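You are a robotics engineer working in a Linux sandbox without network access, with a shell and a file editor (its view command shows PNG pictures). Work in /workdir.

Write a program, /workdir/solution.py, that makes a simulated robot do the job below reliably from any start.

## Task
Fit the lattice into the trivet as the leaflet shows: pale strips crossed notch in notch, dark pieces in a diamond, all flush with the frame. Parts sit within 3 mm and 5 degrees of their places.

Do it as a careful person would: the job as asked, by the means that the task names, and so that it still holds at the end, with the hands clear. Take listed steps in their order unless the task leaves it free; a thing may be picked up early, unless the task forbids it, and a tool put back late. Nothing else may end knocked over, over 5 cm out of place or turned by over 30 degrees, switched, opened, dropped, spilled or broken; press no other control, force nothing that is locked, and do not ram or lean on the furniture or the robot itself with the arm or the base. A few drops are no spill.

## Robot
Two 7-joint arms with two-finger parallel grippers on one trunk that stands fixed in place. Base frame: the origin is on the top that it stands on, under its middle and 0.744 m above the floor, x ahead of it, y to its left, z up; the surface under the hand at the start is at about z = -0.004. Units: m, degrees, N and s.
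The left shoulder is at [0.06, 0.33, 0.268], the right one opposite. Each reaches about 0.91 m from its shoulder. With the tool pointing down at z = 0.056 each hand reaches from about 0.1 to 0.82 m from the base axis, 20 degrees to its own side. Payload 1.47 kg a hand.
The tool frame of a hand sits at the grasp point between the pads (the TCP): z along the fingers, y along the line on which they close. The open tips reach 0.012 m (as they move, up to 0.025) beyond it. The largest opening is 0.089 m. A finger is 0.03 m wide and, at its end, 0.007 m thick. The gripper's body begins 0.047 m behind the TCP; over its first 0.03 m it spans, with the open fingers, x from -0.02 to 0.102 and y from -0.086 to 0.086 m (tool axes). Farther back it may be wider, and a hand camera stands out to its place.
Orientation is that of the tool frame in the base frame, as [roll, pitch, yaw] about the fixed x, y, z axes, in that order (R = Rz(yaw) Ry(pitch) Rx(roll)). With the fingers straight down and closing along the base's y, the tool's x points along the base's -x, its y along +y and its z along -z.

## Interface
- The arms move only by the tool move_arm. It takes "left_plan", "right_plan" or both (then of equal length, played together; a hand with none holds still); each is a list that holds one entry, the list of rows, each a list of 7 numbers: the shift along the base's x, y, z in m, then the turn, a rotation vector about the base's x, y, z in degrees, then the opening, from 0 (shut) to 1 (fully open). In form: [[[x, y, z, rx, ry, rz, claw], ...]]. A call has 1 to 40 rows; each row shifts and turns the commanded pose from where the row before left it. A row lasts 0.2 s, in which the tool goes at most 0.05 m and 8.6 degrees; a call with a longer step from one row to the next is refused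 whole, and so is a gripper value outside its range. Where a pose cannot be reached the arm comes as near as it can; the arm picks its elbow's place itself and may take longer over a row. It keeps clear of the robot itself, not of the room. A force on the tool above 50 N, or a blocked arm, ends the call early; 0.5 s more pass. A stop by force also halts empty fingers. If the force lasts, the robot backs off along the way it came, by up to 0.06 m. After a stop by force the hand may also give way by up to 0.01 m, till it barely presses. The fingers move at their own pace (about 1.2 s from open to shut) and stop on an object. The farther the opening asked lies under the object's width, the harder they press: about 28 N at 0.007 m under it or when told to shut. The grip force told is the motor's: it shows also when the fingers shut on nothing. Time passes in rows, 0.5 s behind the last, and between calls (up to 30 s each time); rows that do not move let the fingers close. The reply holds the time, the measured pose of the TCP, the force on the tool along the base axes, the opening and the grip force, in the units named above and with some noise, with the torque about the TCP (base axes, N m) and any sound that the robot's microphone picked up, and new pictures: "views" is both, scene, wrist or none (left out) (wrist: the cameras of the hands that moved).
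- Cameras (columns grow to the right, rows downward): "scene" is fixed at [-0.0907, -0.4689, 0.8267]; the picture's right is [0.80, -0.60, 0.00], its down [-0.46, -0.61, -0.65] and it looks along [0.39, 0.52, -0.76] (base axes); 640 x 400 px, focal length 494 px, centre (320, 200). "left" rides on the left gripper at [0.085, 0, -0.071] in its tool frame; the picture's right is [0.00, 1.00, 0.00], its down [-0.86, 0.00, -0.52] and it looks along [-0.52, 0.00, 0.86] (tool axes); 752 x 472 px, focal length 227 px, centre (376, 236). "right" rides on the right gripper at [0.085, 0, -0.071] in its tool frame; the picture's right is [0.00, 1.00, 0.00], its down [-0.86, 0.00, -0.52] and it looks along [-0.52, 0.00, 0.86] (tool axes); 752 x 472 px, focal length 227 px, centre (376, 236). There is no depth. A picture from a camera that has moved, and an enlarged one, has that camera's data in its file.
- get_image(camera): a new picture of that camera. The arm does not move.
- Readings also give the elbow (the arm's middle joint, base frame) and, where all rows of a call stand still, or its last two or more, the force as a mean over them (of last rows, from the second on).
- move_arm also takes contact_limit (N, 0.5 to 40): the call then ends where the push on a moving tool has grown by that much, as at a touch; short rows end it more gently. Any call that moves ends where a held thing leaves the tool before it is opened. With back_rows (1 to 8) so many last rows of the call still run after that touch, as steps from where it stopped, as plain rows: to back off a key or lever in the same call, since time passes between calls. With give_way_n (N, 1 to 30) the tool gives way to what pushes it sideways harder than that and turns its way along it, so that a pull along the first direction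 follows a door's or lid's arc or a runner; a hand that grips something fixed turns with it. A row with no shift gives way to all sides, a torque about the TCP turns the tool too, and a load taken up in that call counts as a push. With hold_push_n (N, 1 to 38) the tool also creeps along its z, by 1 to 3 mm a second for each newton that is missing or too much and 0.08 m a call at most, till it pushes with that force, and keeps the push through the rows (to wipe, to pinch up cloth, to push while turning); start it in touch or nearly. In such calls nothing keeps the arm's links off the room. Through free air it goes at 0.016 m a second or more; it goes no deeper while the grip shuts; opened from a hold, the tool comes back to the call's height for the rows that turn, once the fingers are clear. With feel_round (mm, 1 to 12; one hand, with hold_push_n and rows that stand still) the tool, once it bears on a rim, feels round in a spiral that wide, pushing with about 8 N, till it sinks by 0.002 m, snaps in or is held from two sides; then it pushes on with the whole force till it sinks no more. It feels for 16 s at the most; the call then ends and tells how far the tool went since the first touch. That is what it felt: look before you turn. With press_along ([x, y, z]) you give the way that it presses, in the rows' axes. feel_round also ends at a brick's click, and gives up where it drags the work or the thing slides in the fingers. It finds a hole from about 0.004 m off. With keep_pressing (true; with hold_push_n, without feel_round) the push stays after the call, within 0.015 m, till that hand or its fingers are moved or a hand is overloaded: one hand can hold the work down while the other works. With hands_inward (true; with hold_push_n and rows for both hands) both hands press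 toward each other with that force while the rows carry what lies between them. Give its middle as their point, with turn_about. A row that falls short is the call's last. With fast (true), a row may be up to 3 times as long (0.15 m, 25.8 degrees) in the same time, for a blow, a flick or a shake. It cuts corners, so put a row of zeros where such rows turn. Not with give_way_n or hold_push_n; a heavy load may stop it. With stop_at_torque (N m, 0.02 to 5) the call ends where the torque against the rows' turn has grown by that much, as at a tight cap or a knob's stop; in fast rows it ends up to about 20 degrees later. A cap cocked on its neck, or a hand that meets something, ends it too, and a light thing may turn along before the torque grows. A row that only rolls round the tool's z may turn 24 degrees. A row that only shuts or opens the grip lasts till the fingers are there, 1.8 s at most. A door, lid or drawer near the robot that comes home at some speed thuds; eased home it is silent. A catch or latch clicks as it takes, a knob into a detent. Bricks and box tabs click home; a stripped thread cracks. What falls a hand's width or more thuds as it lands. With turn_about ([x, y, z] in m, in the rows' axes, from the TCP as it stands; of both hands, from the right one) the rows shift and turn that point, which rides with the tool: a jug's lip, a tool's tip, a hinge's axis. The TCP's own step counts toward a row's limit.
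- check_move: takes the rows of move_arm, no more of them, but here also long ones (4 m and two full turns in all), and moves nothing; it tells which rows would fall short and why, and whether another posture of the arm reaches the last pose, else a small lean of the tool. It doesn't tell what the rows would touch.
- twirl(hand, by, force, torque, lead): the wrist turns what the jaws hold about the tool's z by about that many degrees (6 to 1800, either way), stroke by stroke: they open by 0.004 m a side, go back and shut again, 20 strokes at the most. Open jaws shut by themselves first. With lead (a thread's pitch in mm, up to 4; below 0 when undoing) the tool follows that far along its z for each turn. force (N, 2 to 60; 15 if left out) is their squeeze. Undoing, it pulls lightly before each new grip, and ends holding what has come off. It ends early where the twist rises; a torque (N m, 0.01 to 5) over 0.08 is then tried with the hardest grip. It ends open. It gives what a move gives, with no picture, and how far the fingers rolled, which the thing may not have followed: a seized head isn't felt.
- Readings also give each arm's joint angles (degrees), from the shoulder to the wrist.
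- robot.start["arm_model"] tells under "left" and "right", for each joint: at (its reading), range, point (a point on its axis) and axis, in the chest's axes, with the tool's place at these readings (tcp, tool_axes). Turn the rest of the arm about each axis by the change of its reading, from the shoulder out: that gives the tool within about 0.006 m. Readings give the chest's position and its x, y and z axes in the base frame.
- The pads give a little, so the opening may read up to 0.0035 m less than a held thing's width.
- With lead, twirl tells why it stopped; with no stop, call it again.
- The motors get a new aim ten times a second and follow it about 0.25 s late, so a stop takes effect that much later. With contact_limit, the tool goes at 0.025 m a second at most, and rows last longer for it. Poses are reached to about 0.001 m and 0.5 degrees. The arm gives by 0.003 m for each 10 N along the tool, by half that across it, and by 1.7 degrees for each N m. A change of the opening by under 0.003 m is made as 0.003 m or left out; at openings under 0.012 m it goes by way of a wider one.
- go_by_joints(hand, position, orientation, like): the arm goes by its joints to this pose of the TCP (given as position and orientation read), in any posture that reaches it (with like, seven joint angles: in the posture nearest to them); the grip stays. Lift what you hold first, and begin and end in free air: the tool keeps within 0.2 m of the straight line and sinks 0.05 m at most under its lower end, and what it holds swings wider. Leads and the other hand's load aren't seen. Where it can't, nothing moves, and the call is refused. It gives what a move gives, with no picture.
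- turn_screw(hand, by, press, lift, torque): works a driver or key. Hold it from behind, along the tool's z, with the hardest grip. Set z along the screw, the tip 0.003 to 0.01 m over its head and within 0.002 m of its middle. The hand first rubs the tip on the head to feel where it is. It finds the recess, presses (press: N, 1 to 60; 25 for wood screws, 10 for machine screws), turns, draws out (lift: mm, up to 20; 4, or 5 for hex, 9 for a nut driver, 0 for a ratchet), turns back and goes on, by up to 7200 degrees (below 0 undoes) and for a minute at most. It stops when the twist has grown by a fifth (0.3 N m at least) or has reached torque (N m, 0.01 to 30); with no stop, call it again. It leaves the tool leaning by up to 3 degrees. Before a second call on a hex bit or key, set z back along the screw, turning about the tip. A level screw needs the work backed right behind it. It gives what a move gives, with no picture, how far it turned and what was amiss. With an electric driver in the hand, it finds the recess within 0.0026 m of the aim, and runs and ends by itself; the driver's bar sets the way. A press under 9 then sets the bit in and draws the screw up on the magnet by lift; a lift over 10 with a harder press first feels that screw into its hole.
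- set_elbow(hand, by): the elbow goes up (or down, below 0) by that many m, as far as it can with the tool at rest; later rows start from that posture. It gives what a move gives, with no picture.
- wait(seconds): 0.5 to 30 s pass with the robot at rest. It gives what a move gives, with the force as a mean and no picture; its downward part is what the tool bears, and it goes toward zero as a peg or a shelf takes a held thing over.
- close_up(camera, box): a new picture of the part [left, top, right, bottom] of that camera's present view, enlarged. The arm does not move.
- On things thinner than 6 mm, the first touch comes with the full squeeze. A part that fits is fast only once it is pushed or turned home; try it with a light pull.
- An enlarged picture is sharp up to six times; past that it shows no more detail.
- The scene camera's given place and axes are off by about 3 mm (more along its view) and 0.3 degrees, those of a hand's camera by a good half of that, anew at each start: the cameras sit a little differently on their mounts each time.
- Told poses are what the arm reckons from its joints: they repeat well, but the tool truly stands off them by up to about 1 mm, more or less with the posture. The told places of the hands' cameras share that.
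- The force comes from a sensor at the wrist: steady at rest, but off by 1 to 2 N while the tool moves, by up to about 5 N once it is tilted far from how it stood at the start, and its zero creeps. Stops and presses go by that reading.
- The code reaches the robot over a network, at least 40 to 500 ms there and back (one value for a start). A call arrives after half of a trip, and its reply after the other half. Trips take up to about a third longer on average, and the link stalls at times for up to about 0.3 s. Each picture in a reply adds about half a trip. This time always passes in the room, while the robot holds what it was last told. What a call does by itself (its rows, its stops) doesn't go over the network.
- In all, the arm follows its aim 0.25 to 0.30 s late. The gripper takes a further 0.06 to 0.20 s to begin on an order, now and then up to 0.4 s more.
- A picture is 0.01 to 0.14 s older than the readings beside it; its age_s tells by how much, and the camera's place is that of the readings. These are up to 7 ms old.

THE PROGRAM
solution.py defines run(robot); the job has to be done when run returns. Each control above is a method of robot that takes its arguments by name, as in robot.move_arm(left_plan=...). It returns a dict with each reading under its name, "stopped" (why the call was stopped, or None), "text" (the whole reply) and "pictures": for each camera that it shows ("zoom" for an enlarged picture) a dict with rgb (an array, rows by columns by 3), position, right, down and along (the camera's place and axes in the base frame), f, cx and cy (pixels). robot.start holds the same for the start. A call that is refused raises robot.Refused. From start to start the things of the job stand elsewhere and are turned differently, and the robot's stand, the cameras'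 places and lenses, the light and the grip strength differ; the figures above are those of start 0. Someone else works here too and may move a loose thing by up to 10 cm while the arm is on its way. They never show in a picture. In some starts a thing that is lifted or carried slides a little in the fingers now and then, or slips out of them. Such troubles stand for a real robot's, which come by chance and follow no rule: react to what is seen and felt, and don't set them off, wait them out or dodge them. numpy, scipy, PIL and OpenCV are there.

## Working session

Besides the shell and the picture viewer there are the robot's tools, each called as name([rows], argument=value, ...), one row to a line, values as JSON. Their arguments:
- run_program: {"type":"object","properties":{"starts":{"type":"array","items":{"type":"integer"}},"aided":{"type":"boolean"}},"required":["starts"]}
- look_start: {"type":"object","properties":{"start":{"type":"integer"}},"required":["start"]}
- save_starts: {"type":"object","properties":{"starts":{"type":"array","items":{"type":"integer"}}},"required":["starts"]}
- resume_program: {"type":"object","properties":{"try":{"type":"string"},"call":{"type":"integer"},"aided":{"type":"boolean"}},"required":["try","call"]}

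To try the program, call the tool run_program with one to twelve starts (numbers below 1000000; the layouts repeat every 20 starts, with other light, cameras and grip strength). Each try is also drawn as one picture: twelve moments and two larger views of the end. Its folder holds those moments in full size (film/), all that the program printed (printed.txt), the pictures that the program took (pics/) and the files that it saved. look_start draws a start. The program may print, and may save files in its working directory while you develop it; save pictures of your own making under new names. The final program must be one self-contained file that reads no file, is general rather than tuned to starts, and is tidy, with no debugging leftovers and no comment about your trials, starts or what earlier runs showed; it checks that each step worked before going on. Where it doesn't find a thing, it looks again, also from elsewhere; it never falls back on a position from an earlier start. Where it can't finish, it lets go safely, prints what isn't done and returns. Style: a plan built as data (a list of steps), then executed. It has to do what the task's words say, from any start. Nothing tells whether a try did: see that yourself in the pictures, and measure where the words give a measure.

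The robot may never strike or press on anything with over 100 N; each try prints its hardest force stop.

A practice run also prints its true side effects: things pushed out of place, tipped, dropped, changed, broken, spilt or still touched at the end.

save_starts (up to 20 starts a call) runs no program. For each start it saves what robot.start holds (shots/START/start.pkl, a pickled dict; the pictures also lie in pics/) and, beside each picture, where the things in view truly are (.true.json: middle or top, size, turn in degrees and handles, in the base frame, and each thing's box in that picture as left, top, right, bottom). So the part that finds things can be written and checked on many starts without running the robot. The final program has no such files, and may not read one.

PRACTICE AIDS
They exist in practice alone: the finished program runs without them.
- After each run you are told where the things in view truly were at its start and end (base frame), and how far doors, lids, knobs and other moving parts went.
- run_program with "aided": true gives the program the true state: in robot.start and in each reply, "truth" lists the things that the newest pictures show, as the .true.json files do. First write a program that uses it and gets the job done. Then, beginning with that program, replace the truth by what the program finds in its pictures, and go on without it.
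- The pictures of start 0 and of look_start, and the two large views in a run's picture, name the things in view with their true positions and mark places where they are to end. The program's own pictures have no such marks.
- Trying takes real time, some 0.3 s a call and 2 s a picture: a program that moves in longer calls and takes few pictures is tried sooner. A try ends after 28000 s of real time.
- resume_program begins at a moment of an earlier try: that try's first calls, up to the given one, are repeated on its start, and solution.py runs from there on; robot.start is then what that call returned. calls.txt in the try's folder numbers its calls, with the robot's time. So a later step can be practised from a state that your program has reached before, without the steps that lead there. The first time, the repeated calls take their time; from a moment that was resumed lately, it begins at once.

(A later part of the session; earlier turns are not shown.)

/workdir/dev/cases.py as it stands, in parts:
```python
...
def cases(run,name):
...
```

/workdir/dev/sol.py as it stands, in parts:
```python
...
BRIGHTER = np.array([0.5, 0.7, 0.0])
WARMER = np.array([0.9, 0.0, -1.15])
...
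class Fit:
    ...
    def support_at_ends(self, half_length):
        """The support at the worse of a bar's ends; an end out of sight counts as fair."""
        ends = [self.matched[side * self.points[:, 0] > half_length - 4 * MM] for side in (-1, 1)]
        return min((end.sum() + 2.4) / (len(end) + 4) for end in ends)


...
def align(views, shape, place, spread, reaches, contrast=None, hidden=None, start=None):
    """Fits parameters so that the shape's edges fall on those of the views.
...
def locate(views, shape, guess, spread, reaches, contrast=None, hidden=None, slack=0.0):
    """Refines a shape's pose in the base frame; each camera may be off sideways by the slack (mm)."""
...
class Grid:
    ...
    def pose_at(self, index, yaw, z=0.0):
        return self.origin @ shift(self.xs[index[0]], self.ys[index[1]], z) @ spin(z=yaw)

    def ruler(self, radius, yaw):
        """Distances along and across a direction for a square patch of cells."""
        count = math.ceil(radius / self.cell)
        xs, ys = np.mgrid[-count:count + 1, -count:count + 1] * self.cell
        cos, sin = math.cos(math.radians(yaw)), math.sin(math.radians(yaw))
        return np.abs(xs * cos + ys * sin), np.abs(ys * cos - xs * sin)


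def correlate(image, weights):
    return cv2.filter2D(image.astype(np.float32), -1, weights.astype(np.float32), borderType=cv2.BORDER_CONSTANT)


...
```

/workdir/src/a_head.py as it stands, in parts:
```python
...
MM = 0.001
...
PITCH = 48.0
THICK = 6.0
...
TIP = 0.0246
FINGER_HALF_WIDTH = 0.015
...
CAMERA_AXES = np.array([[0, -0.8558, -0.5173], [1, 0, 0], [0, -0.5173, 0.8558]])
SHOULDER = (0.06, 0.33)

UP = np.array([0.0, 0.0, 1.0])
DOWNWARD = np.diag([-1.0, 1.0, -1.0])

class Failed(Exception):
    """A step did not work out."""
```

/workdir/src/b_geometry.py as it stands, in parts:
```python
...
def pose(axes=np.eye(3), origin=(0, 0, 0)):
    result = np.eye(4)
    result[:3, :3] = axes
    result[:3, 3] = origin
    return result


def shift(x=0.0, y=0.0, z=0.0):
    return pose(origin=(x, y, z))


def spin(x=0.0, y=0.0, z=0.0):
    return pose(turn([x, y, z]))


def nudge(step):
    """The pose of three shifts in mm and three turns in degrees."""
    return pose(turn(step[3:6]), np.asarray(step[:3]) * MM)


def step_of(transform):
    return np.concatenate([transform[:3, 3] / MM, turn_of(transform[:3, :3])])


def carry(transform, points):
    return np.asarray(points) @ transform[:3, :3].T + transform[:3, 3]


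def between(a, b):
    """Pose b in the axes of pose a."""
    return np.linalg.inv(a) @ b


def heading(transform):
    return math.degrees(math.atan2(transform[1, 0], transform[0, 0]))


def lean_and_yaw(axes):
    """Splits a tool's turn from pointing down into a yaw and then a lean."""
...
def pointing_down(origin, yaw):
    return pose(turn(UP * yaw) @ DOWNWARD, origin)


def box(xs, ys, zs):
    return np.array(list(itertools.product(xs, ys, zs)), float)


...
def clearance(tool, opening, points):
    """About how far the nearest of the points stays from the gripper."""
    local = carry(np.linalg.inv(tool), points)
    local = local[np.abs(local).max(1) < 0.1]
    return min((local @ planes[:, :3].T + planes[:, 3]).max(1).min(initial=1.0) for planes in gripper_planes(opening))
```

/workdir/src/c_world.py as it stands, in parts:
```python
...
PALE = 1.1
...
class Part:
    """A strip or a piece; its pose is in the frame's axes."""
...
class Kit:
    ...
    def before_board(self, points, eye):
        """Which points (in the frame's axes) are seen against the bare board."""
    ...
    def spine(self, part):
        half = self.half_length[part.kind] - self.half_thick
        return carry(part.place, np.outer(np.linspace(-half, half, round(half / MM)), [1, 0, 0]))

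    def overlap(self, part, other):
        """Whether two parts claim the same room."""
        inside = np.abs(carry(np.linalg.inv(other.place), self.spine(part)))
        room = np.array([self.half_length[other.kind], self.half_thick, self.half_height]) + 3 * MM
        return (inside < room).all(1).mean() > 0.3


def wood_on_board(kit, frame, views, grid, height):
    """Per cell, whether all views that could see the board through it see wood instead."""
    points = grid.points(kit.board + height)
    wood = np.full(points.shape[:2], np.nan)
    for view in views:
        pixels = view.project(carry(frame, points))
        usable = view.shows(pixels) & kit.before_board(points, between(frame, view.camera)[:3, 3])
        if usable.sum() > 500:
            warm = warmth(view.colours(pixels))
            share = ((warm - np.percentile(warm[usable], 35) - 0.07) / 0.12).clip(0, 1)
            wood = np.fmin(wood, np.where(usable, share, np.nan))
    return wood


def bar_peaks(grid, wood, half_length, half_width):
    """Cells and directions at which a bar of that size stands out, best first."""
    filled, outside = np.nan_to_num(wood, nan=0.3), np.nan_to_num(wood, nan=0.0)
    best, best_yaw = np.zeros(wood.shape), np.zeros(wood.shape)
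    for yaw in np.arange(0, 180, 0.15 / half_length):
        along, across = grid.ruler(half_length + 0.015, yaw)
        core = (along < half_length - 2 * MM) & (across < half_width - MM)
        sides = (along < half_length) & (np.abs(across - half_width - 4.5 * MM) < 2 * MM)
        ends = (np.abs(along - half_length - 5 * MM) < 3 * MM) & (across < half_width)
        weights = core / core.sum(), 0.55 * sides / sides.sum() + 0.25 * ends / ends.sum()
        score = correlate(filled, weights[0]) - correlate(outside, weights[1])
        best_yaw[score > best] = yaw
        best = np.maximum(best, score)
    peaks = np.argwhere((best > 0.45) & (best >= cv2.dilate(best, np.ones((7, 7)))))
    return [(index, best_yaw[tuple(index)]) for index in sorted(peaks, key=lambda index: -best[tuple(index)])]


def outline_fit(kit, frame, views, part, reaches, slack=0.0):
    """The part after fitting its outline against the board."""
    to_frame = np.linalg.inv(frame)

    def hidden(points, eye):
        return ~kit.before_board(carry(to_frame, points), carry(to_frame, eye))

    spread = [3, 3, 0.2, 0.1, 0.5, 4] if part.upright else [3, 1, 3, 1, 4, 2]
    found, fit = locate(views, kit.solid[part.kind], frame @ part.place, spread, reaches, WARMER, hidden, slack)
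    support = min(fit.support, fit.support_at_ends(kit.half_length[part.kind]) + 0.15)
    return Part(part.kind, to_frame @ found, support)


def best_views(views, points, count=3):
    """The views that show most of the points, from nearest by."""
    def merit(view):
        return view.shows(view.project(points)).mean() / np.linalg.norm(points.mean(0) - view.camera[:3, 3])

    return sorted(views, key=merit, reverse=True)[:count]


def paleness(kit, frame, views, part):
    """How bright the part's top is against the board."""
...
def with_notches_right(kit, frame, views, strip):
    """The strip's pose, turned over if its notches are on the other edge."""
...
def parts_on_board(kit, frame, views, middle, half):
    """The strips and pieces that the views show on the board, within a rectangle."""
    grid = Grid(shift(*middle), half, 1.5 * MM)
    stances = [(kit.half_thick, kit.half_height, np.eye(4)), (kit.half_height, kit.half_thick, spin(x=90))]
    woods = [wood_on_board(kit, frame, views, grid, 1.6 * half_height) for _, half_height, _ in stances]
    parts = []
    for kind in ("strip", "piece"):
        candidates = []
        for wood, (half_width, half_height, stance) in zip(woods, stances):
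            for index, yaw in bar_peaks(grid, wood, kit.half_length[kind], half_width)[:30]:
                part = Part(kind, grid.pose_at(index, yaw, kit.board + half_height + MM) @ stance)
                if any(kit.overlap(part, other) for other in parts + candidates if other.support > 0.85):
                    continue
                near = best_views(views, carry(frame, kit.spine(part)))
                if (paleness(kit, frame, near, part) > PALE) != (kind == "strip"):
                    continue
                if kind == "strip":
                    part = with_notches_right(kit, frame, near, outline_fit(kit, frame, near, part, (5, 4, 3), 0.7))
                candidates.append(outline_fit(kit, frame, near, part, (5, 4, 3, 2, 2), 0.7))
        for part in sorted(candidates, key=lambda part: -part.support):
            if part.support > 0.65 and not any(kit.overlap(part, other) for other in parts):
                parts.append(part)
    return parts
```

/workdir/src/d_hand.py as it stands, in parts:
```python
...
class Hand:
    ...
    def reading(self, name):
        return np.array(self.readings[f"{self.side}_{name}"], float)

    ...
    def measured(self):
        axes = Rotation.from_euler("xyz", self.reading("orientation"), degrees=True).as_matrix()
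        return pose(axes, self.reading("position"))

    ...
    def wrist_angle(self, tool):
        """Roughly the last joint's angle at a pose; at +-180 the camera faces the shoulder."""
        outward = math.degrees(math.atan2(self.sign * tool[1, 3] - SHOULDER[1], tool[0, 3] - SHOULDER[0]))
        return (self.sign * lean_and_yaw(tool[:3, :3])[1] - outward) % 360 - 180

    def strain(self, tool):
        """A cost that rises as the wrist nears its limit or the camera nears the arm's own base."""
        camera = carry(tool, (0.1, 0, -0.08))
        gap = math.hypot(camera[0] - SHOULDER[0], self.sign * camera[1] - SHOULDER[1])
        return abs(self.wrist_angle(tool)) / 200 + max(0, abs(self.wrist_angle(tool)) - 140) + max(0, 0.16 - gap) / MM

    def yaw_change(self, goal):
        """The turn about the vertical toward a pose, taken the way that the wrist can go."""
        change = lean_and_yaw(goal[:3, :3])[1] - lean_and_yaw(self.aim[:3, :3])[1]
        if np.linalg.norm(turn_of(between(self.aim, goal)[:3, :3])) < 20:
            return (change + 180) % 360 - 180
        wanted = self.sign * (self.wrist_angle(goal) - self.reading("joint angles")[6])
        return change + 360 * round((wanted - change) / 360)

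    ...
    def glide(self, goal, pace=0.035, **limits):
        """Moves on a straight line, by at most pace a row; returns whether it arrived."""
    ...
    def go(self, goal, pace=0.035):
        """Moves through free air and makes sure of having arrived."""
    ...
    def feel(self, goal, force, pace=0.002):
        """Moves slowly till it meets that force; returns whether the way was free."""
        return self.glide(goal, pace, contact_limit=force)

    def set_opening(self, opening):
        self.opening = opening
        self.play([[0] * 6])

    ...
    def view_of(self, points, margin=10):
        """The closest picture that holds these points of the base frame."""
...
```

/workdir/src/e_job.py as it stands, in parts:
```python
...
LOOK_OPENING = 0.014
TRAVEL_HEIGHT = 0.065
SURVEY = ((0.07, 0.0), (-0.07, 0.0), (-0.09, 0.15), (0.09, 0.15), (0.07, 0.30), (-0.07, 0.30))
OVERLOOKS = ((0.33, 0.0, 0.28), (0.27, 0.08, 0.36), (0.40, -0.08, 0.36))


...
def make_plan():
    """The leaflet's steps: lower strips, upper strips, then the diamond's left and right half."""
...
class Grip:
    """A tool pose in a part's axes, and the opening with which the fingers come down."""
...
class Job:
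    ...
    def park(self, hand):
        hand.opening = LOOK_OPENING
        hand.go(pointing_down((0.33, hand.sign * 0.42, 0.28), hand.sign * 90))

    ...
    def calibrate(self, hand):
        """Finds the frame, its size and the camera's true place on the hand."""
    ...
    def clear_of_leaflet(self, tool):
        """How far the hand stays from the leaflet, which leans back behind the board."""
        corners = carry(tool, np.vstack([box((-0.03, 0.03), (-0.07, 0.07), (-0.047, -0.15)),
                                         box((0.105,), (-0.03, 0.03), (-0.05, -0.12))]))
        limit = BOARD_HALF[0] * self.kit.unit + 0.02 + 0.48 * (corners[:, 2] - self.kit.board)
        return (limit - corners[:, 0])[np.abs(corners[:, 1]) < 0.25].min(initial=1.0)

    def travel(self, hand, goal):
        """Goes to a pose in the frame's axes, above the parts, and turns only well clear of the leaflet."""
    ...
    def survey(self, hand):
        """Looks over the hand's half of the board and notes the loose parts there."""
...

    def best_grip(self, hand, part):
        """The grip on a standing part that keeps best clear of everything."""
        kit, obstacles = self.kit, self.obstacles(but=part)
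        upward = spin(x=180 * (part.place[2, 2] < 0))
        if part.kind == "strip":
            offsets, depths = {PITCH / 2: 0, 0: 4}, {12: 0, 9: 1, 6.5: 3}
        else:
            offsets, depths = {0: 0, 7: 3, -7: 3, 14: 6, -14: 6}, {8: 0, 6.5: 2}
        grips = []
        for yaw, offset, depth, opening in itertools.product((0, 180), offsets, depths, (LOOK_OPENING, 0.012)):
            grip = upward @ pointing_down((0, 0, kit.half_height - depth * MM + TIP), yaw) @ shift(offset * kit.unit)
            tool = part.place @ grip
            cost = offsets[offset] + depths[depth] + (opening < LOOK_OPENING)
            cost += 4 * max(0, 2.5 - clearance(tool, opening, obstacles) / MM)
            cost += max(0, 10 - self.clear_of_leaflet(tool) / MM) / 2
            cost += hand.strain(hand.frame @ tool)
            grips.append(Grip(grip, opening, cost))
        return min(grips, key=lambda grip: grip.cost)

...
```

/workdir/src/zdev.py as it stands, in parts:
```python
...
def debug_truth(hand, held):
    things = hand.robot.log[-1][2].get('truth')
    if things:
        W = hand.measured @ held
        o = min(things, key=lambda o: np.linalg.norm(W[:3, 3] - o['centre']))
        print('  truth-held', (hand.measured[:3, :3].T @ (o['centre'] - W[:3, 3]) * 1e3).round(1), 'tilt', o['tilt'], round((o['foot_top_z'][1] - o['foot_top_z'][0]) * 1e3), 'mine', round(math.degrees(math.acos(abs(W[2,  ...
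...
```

View /tmp/m.png

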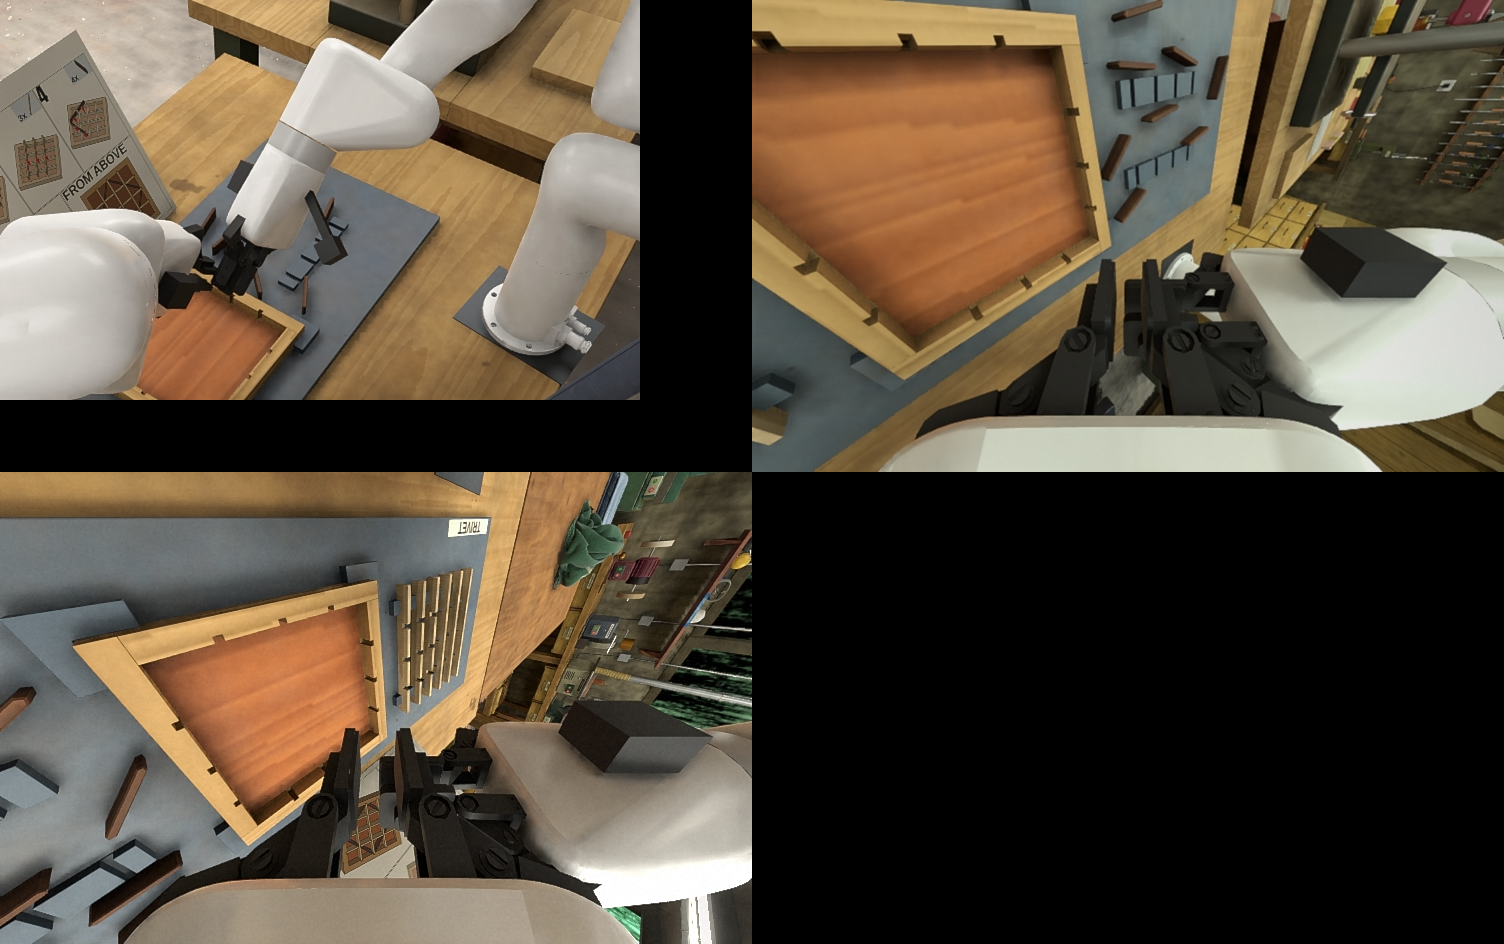

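```bash
cd /workdir
python3 - <<'E'
s=open('src/c_world.py').read()
old=s[s.index("def bar_peaks"):s.index("def outline_fit")]
new='''def bar_peaks(grid, wood, half_length, half_width):
    """Scores, cells and directions at which a bar of that size stands out, best first."""
    known, wood = np.isfinite(wood), np.nan_to_num(wood)
    best, best_yaw = np.zeros(wood.shape), np.zeros(wood.shape)
    for yaw in np.arange(0, 180, 0.15 / half_length):
        along, across = grid.ruler(half_length + 0.015, yaw)
        core = (along < half_length - 2 * MM) & (across < half_width - MM)
        sides = (along < half_length) & (np.abs(across - half_width - 4.5 * MM) < 2 * MM)
        ends = (np.abs(along - half_length - 5 * MM) < 3 * MM) & (across < half_width)
        filled = correlate(wood, core / core.sum()) / correlate(known, core / core.sum()).clip(0.6)
        score = filled - correlate(wood, 0.55 * sides / sides.sum() + 0.25 * ends / ends.sum())
        best_yaw[score > best] = yaw
        best = np.maximum(best, score)
    peaks = map(tuple, np.argwhere((best > 0.45) & (best >= cv2.dilate(best, np.ones((7, 7))))))
    return sorted(((best[index], index, best_yaw[index]) for index in peaks), reverse=True)


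'''
s=s.replace(old,new)
old=s[s.index("        candidates = []\n"):]
new='''        candidates = []
        for wood, (half_width, half_height, stance) in zip(woods, stances):
            for score, index, yaw in bar_peaks(grid, wood, kit.half_length[kind], half_width)[:30]:
                part = Part(kind, grid.pose_at(index, yaw, kit.board + half_height + MM) @ stance)
                sure = parts + [other for _, other in candidates if other.support > 0.85]
                near = best_views(views, carry(frame, kit.spine(part)))
                if kit.overlaps(part, sure) or (paleness(kit, frame, near, part) > PALE) != (kind == "strip"):
                    continue
                if kind == "strip":
                    part = with_notches_right(kit, frame, near, outline_fit(kit, frame, near, part, (5, 4, 3), 0.7))
                part = outline_fit(kit, frame, near, part, (5, 4, 3, 2, 2), 0.7)
                candidates.append((part.support + score / 2, part))
        for _, part in sorted(candidates, key=lambda candidate: -candidate[0]):
            if part.support > 0.65 and not kit.overlaps(part, parts):
                parts.append(part)
    return parts


def held_pose(kit, view, kind, held):
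    """The pose of a held part in the tool's axes, from its outline against the board."""
    hand, pinch = view.hand, shift(z=TIP - 0.004)

    def moved(step):
        return pinch @ nudge(step) @ between(pinch, held)

    fit = align([view], kit.solid[kind], lambda step, _: between(hand.mount, moved(step)),
                [2, 0.4, 2, 0, 0.1, 0.3], (3, 2, 1.5, 1, 0.7), WARMER, off_board(kit, hand.frame))
    print('held', fit.step.round(2), round(fit.support, 2), round(fit.support_at_ends(kit.half_length[kind]), 2), len(fit.matched))
    return moved(fit.step)
'''
s=s.replace(old,new)
old=s[s.index("    def overlap(self"):s.index("def wood_on_board")]
new='''    def overlaps(self, part, others):
        """Whether a part claims the same room as one of the others."""
        for other in others:
            inside = np.abs(carry(np.linalg.inv(other.place), self.spine(part)))
            room = np.array([self.half_length[other.kind], self.half_thick, self.half_height]) + 3 * MM
            if (inside < room).all(1).mean() > 0.3:
                return True
        return False


def off_board(kit, frame):
    """A test for points of the base frame that an eye does not see against the bare board."""
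    to_frame = np.linalg.inv(frame)
    return lambda points, eye: ~kit.before_board(carry(to_frame, points), carry(to_frame, eye))


'''
s=s.replace(old,new)
old=s[s.index("    to_frame = np.linalg.inv(frame)\n\n    def hidden"):s.index("def best_views")]
new='''    spread = [3, 3, 0.2, 0.1, 0.5, 4] if part.upright else [3, 1, 3, 1, 4, 2]
    found, fit = locate(views, kit.solid[part.kind], frame @ part.place, spread, reaches,
                        WARMER, off_board(kit, frame), slack)
    support = min(fit.support, fit.support_at_ends(kit.half_length[part.kind]) + 0.15)
    return Part(part.kind, between(frame, found), support)


'''
s=s.replace(old,new)
open('src/c_world.py','w').write(s)

s=open('src/b_geometry.py').read()
s=s.replace('''def box(xs''','''def about(point, vector):
    """A turn by a rotation vector about a point."""
    return shift(*point) @ spin(*vector) @ shift(*-np.asarray(point))


def in_jaws(held):
    """A part's pose in the tool's axes once the jaws have squared and centred it."""
    across = held[:3, np.abs(held[1, :3]).argmax()]
    across = across * np.sign(across[1])
    squared = about((0, 0, TIP - 0.004), np.degrees(np.cross(across, [0, 1, 0]))) @ held
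    return shift(y=-squared[1, 3]) @ squared


def box(xs''')
open('src/b_geometry.py','w').write(s)

s=open('src/d_hand.py').read()
old=s[s.index("    def strain(self"):s.index("    def yaw_change")]
new='''    def from_shoulder(self, point):
        """The level way from the arm's own base to a point."""
        return np.array([point[0] - SHOULDER[0], point[1] - self.sign * SHOULDER[1], 0])

    def strain(self, tool):
        """A cost that rises as the wrist nears its limit or the camera nears the arm's own base."""
        wrist = abs(self.wrist_angle(tool))
        gap = np.linalg.norm(self.from_shoulder(carry(tool, (0.1, 0, -0.08))))
        return wrist / 200 + max(0, wrist - 140) + max(0, 0.16 - gap) / MM

    def within_reach(self, tool):
        """The pose, leaned outward about the fingertips where the elbow could not fold far enough."""
        way = self.from_shoulder(tool[:3, 3])
        lean = math.degrees(max(0, INNER_REACH - np.linalg.norm(way)) / WRIST_TO_TIP)
        return about(carry(tool, (0, 0, TIP)), np.cross(UP, way) / np.linalg.norm(way) * lean) @ tool

'''
s=s.replace(old,new)
s=s.replace('''        outward = math.degrees(math.atan2(self.sign * tool[1, 3] - SHOULDER[1], tool[0, 3] - SHOULDER[0]))
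        return (self.sign * lean_and_yaw(tool[:3, :3])[1] - outward) % 360 - 180
''','''        x, y, _ = self.from_shoulder(tool[:3, 3])
        return self.sign * (lean_and_yaw(tool[:3, :3])[1] - math.degrees(math.atan2(y, x))) % 360 - 180
''')
s=s.replace('''        return self.glide(goal, pace, contact_limit=force)
''','''        free = self.glide(goal, pace, contact_limit=force)
        if free and "out of reach" in self.readings["text"]:
            self.aim = self.measured
            raise Failed(f"the {self.side} hand does not reach that far")
        return free
''')
open('src/d_hand.py','w').write(s)
s=open('src/a_head.py').read().replace("SHOULDER = (0.06, 0.33)\n","SHOULDER = (0.06, 0.33)\nINNER_REACH = 0.205\nWRIST_TO_TIP = 0.27\n")
open('src/a_head.py','w').write(s)

s=open('src/e_job.py').read()
old=s[s.index("    def best_grip(self"):]
new='''    def grips(self, hand, part):
        """The ways to take a part from above: by its faces if it stands, else by its edges near an end."""
        kit = self.kit
        level = shift(*part.place[:3, 3]) @ spin(z=heading(part.place))
        if part.upright:
            offsets = {0: 0, 7: 2, -7: 3, 14: 5, -14: 7} if part.kind == "piece" else {0: 0, 12: 1, 24: 2, 36: 5}
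            depths = {8: 0, 6.5: 2} if part.kind == "piece" else {11: 0, 8: 1, 6.5: 3}
            openings = {LOOK_OPENING: 0, 0.012: 1}
            top = kit.half_height
        else:
            reach = HANDOVER_GAP - HANDOVER_OFFSET if part.kind == "piece" else HANDOVER_GAP + 0.008
            offsets = {-reach / MM: 0, reach / MM: 1}
            depths = {THICK - 0.5: 0}
            openings = {2 * kit.half_height + 0.008: 0, 2 * kit.half_height + 0.004: 1}
            top = kit.half_thick
        for yaw, offset, depth, opening in itertools.product((0, 180), offsets, depths, openings):
            tool = level @ pointing_down((0, 0, top - depth * MM + TIP), yaw) @ shift(offset * MM)
            tool[2, 3] += between(level, part.place)[2, 0] * between(level, tool)[0, 3] * 0.7
            tool = between(hand.frame, hand.within_reach(hand.frame @ tool))
            yield Grip(between(level, tool), opening, offsets[offset] + depths[depth] + openings[opening])

    def grip_pose(self, part, grip):
        return shift(*part.place[:3, 3]) @ spin(z=heading(part.place)) @ grip.tool

    def best_grip(self, hand, part, step):
        """The grip that keeps best clear of everything."""
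        obstacles, grips = self.obstacles(but=part), list(self.grips(hand, part))
        for grip in grips:
            tool = self.grip_pose(part, grip)
            grip.cost += 4 * max(0, 2.5 - clearance(tool, grip.opening, obstacles) / MM)
            grip.cost += max(0, 10 - self.clear_of_leaflet(tool) / MM) / 2 + hand.strain(hand.frame @ tool)
            if not part.upright:
                grip.cost += 20 + 50 * (self.offered_edge(hand, between(tool, part.place)) * step.notches < 0)
        return min(grips, key=lambda grip: grip.cost)

    def sight(self, hand, part, grip):
        """Hovers over a part and measures its place anew."""
        hand.opening = grip.opening
        views = []
        for height in (0.075,) if part.upright else (0.075, 0.035):
            self.travel(hand, shift(z=height) @ self.grip_pose(part, grip))
            views.append(hand.view_of(carry(hand.frame @ part.place, self.kit.solid[part.kind].points), margin=25))
        seen = outline_fit(self.kit, hand.frame, views, part, (6, 4, 3, 2, 1.5))
        print('sight', step_of(between(part.place, seen.place)).round(1), round(seen.support, 2), 'cost', round(grip.cost, 1))
        if seen.support < 0.7:
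            raise Failed("the part is no longer where it was")
        part.place = seen.place

    def close_on(self, hand, width):
        hand.set_opening(0.0)
        print('grip', hand.width, hand.reading('contact_force'))
        if not -0.002 < hand.width - width < 0.0015:
            hand.set_opening(width + 0.008)
            raise Failed("the fingers did not close on the part")
        hand.loaded = True

    def pick(self, hand, part, grip):
        """Takes a part; returns its pose in the tool's axes."""
        self.sight(hand, part, grip)
        tool = hand.frame @ self.grip_pose(part, grip)
        hand.go(tool @ shift(z=-0.02))
        if not hand.feel(tool if part.upright else tool @ shift(z=2 * MM), 3, pace=0.003):
            short = hand.measured[2, 3] - tool[2, 3]
            print('pick touched', short)
            if short > 3 * MM:
                raise Failed("the fingers met something on the way down")
            hand.glide(shift(z=1.1 * MM) @ hand.aim)
        self.close_on(hand, 2 * (self.kit.half_thick if part.upright else self.kit.half_height))
        held = in_jaws(between(hand.measured, hand.frame @ part.place))
        self.parts.remove(part)
        hand.go(shift(z=0.03) @ hand.aim, pace=0.01)
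        return self.inspect(hand, part.kind, held)

    def inspect(self, hand, kind, held):
        """Measures how the part sits in the fingers."""
        view = hand.view_of(carry(hand.measured @ held, self.kit.solid[kind].points), margin=20)
        held = held_pose(self.kit, view, kind, held)
        debug_truth(hand, held)
        return held

    def offered_edge(self, giver, held):
        """Which edge of a part that is held flat will face the other hand: +1 for the notched one."""
        return giver.sign * np.sign(held[1, 2])

    def hand_over(self, giver, kind, held):
        """Passes a part that is held by its edges to the other hand, which takes it by its faces."""
        taker, kit = self.other(giver), self.kit
        self.prepare(taker)
        spot = shift(0, giver.sign * 0.22, 0.05)
        axes = spin(x=-45 * giver.sign) @ pointing_down((0, 0, 0), 180)
        offer = spot @ axes @ shift(*-held[:3, 3])
        self.travel(giver, spot @ pointing_down((0, 0, TIP), 180))
        giver.go(giver.frame @ offer)
        place = between(giver.frame, giver.measured) @ held
        edge = spin(x=90 - 90 * self.offered_edge(giver, held))
        aside = np.sign(np.linalg.inv(held)[0, 3]) * -HANDOVER_OFFSET * (kind == "piece")
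        grips = [edge @ pointing_down((aside, 0, kit.half_height - 0.009 + TIP), yaw) for yaw in (0, 180)]
        tool = max((place @ grip for grip in grips), key=lambda tool: tool[0, 0])
        taker.opening = 0.02
        self.travel(taker, shift(y=taker.sign * 0.12, z=0.06) @ spot @ pointing_down((0, 0, TIP + 0.03), 180) @ shift(y=0))
        taker.go(taker.frame @ tool @ shift(z=-0.06))
        taker.go(taker.frame @ tool @ shift(z=-0.02))
        if not taker.feel(taker.frame @ tool, 4, pace=0.004):
            taker.go(taker.frame @ tool @ shift(z=-0.06))
            raise Failed("the hands met")
        self.close_on(taker, 2 * kit.half_thick)
        giver.loaded = False
        giver.set_opening(2 * kit.half_height + 0.012)
        giver.go(giver.aim @ shift(z=-0.06), pace=0.02)
        held = in_jaws(between(between(taker.frame, taker.measured), place))
        self.park(giver)
        taker.go(taker.frame @ spot @ pointing_down((0.03, 0, 0.01), 180))
        return self.inspect(taker, kind, held)

    def measure_frame(self, hand, view):
        frame, fit = locate([view], self.kit.rim, hand.frame, [2, 2, 0.5, 0.05, 0.05, 1], (3, 2, 1, 0.7), BRIGHTER)
        print('frame', fit.step.round(2), round(fit.support, 2))
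        return frame

    def best_seat(self, hand, step, held):
        """The seat, turned end for end or upside down as suits the hand and the part allows."""
        flips = (0, 180) if step.kind == "piece" else (0,)
        seats = [self.seat(step) @ spin(z=yaw) @ spin(x=flip) for yaw in (0, 180) for flip in flips]
        tools = [seat @ np.linalg.inv(held) for seat in seats]
        costs = [hand.strain(hand.frame @ tool) + 1000 * (tool[2, 2] > 0) for tool in tools]
        return seats[int(np.argmin(costs))]

    def insert(self, hand, step, held):
        """Lines the held part up with its seat and lowers it as far as the fingers have room."""
        kit = self.kit
        seat = self.best_seat(hand, step, held)
        tool = seat @ np.linalg.inv(held)
        hover = shift(z=2 * kit.half_height + 0.012) @ tool
        lowest = tool
        if clearance(tool, LOOK_OPENING, self.obstacles()) < 3 * MM:
            tips = carry(tool, box((-FINGER_HALF_WIDTH, FINGER_HALF_WIDTH), (0,), (TIP,)))
            lowest = shift(z=1.5 * MM - tips[:, 2].min()) @ tool
        self.travel(hand, hover)
        for attempt in range(5):
            frame = self.measure_frame(hand, hand.view((376, 200), 1.3))
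            debug_truth(hand, held)
            hand.go(frame @ shift(z=-0.005) @ hover)
            free = hand.feel(frame @ lowest, 8)
            depth = 2 * kit.half_height - between(frame @ tool, hand.measured)[2, 3] * np.sign(tool[2, 2])
            print('lowered', free, round(depth * 1e3, 1), hand.reading('contact_force'), step_of(between(frame @ seat, hand.measured @ held)).round(2))
            if free or depth > 0.004:
                hand.loaded = False
                hand.set_opening(LOOK_OPENING)
                hand.go(pose(hand.aim[:3, :3], [*hand.aim[:2, 3], frame[2, 3] + TIP + 0.02]), pace=0.01)
                return frame, seat
            hand.go(frame @ hover)
        raise Failed("the part does not go into its seat")

    def press(self, hand, step, frame, seat):
        """Presses a part home with the shut fingers and feels whether it is flush."""
        axis = heading(seat)
        yaw = min((axis, axis + 180), key=lambda yaw: abs(hand.yaw_change(frame @ pointing_down(seat[:3, 3], yaw))))
        hand.opening = 0.0
        for force in (12, 22, 32):
            heights = []
            for along in (0, -1.5, 1.5) if step.kind == "strip" else (0,):
                x, y, _ = carry(seat, (along * PITCH * self.kit.unit, 0, 0))
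                spot = frame @ pointing_down((x, y, TIP), yaw)
                hand.go(shift(z=0.02) @ spot)
                hand.feel(shift(z=-0.008) @ spot, force)
                heights.append(hand.measured[2, 3] - spot[2, 3])
                hand.go(shift(z=0.02) @ spot)
            print('pressed', (np.array(heights) * 1e3).round(1))
            if min(heights) < -2.5 * MM:
                break
            if max(heights[-2:]) < 1.2 * MM:
                return
        raise Failed("the part is not flush in its seat")

    def prepare(self, hand):
        if hand.frame is None:
            self.park(self.other(hand))
            self.calibrate(hand)
            self.survey(hand)

    def attempt(self, hand, step):
        choices = [part for part in self.parts if part.kind == step.kind
                   and (not part.upright or step.notches in (0, np.sign(part.place[2, 2])))]
        if not choices:
            raise Failed("no part")
        part, grip = min(((part, self.best_grip(hand, part, step)) for part in choices),
                         key=lambda pair: pair[1].cost + 5 * np.linalg.norm(pair[0].place[:2, 3]))
        held = self.pick(hand, part, grip)
        if not part.upright:
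            held = self.hand_over(hand, part.kind, held)
            hand = self.other(hand)
        frame, seat = self.insert(hand, step, held)
        self.press(hand, step, frame, seat)
        self.done.append(step)
        if not part.upright:
            self.park(hand)

    def fit(self, step):
        hand = self.left if step.kind == "strip" else self.right
        self.prepare(hand)
        for _ in range(3):
            try:
                return self.attempt(hand, step)
            except Failed as trouble:
                print('TROUBLE', trouble)
                if self.left.loaded or self.right.loaded:
                    raise
                self.park(self.other(hand))
                hand.opening = LOOK_OPENING
                self.survey(hand)
        raise Failed("gave up")


def run(robot):
    job = Job(robot)
    for step in make_plan():
        print('=====', step.name)
        try:
            job.fit(step)
        except Failed as trouble:
            print("not done:", step.name, trouble)
            break
    job.park(job.right)
    job.park(job.left)
'''
s=s.replace(old,new)
s=s.replace("TRAVEL_HEIGHT = 0.065\n","TRAVEL_HEIGHT = 0.065\nHANDOVER_GAP = 0.034\nHANDOVER_OFFSET = 0.006\n")
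open('src/e_job.py','w').write(s)
E
python3 dev/build.py; cat > /tmp/v.py <<'E'
import sys; sys.path.insert(0,'/workdir/dev')
from cases import *; from sol import *
for c,a in cases('011_start2','parts_on_board'):
    print([(p.kind[0], (p.place[:3, 3] * 1e3).round().tolist(), round(p.place[2, 2]), float(round(p.support, 2))) for p in parts_on_board(*a)])
# offered edge check
for sign in (1,-1):
    axes = spin(x=-45 * sign) @ pointing_down((0, 0, 0), 180)
    print(sign,'tool back',-axes[:3,2].round(2),'tool y',axes[:3,1].round(2))
E
python3 /tmp/v.py
```

```text
[('s', [0.0, 256.0, -13.0], -1, 0.99), ('s', [-0.0, 225.0, -13.0], 1, 1.0), ('s', [43.0, 162.0, -13.0], 1, 0.99), ('s', [-0.0, 288.0, -13.0], -1, 0.98), ('s', [0.0, 320.0, -12.0], -1, 0.98), ('s', [-79.0, 127.0, -13.0], 1, 0.75), ('p', [134.0, 1.0, -13.0], 1, 1.0)]
[('s', [-0.0, 256.0, -13.0], -1, 1.0), ('s', [-0.0, 288.0, -12.0], -1, 0.98), ('s', [0.0, 320.0, -13.0], -1, 0.98), ('s', [-79.0, 127.0, -13.0], 1, 0.75), ('p', [134.0, 1.0, -13.0], 1, 1.0)]
[('s', [0.0, 256.0, -13.0], -1, 0.99), ('s', [0.0, 288.0, -13.0], -1, 0.98), ('s', [0.0, 319.0, -13.0], -1, 0.97), ('s', [-79.0, 127.0, -13.0], 1, 0.75), ('p', [134.0, 1.0, -13.0], 1, 1.0)]
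1 tool back [-0.    0.71  0.71] tool y [-0.   -0.71  0.71]
-1 tool back [-0.   -0.71  0.71] tool y [-0.   -0.71 -0.71]
```

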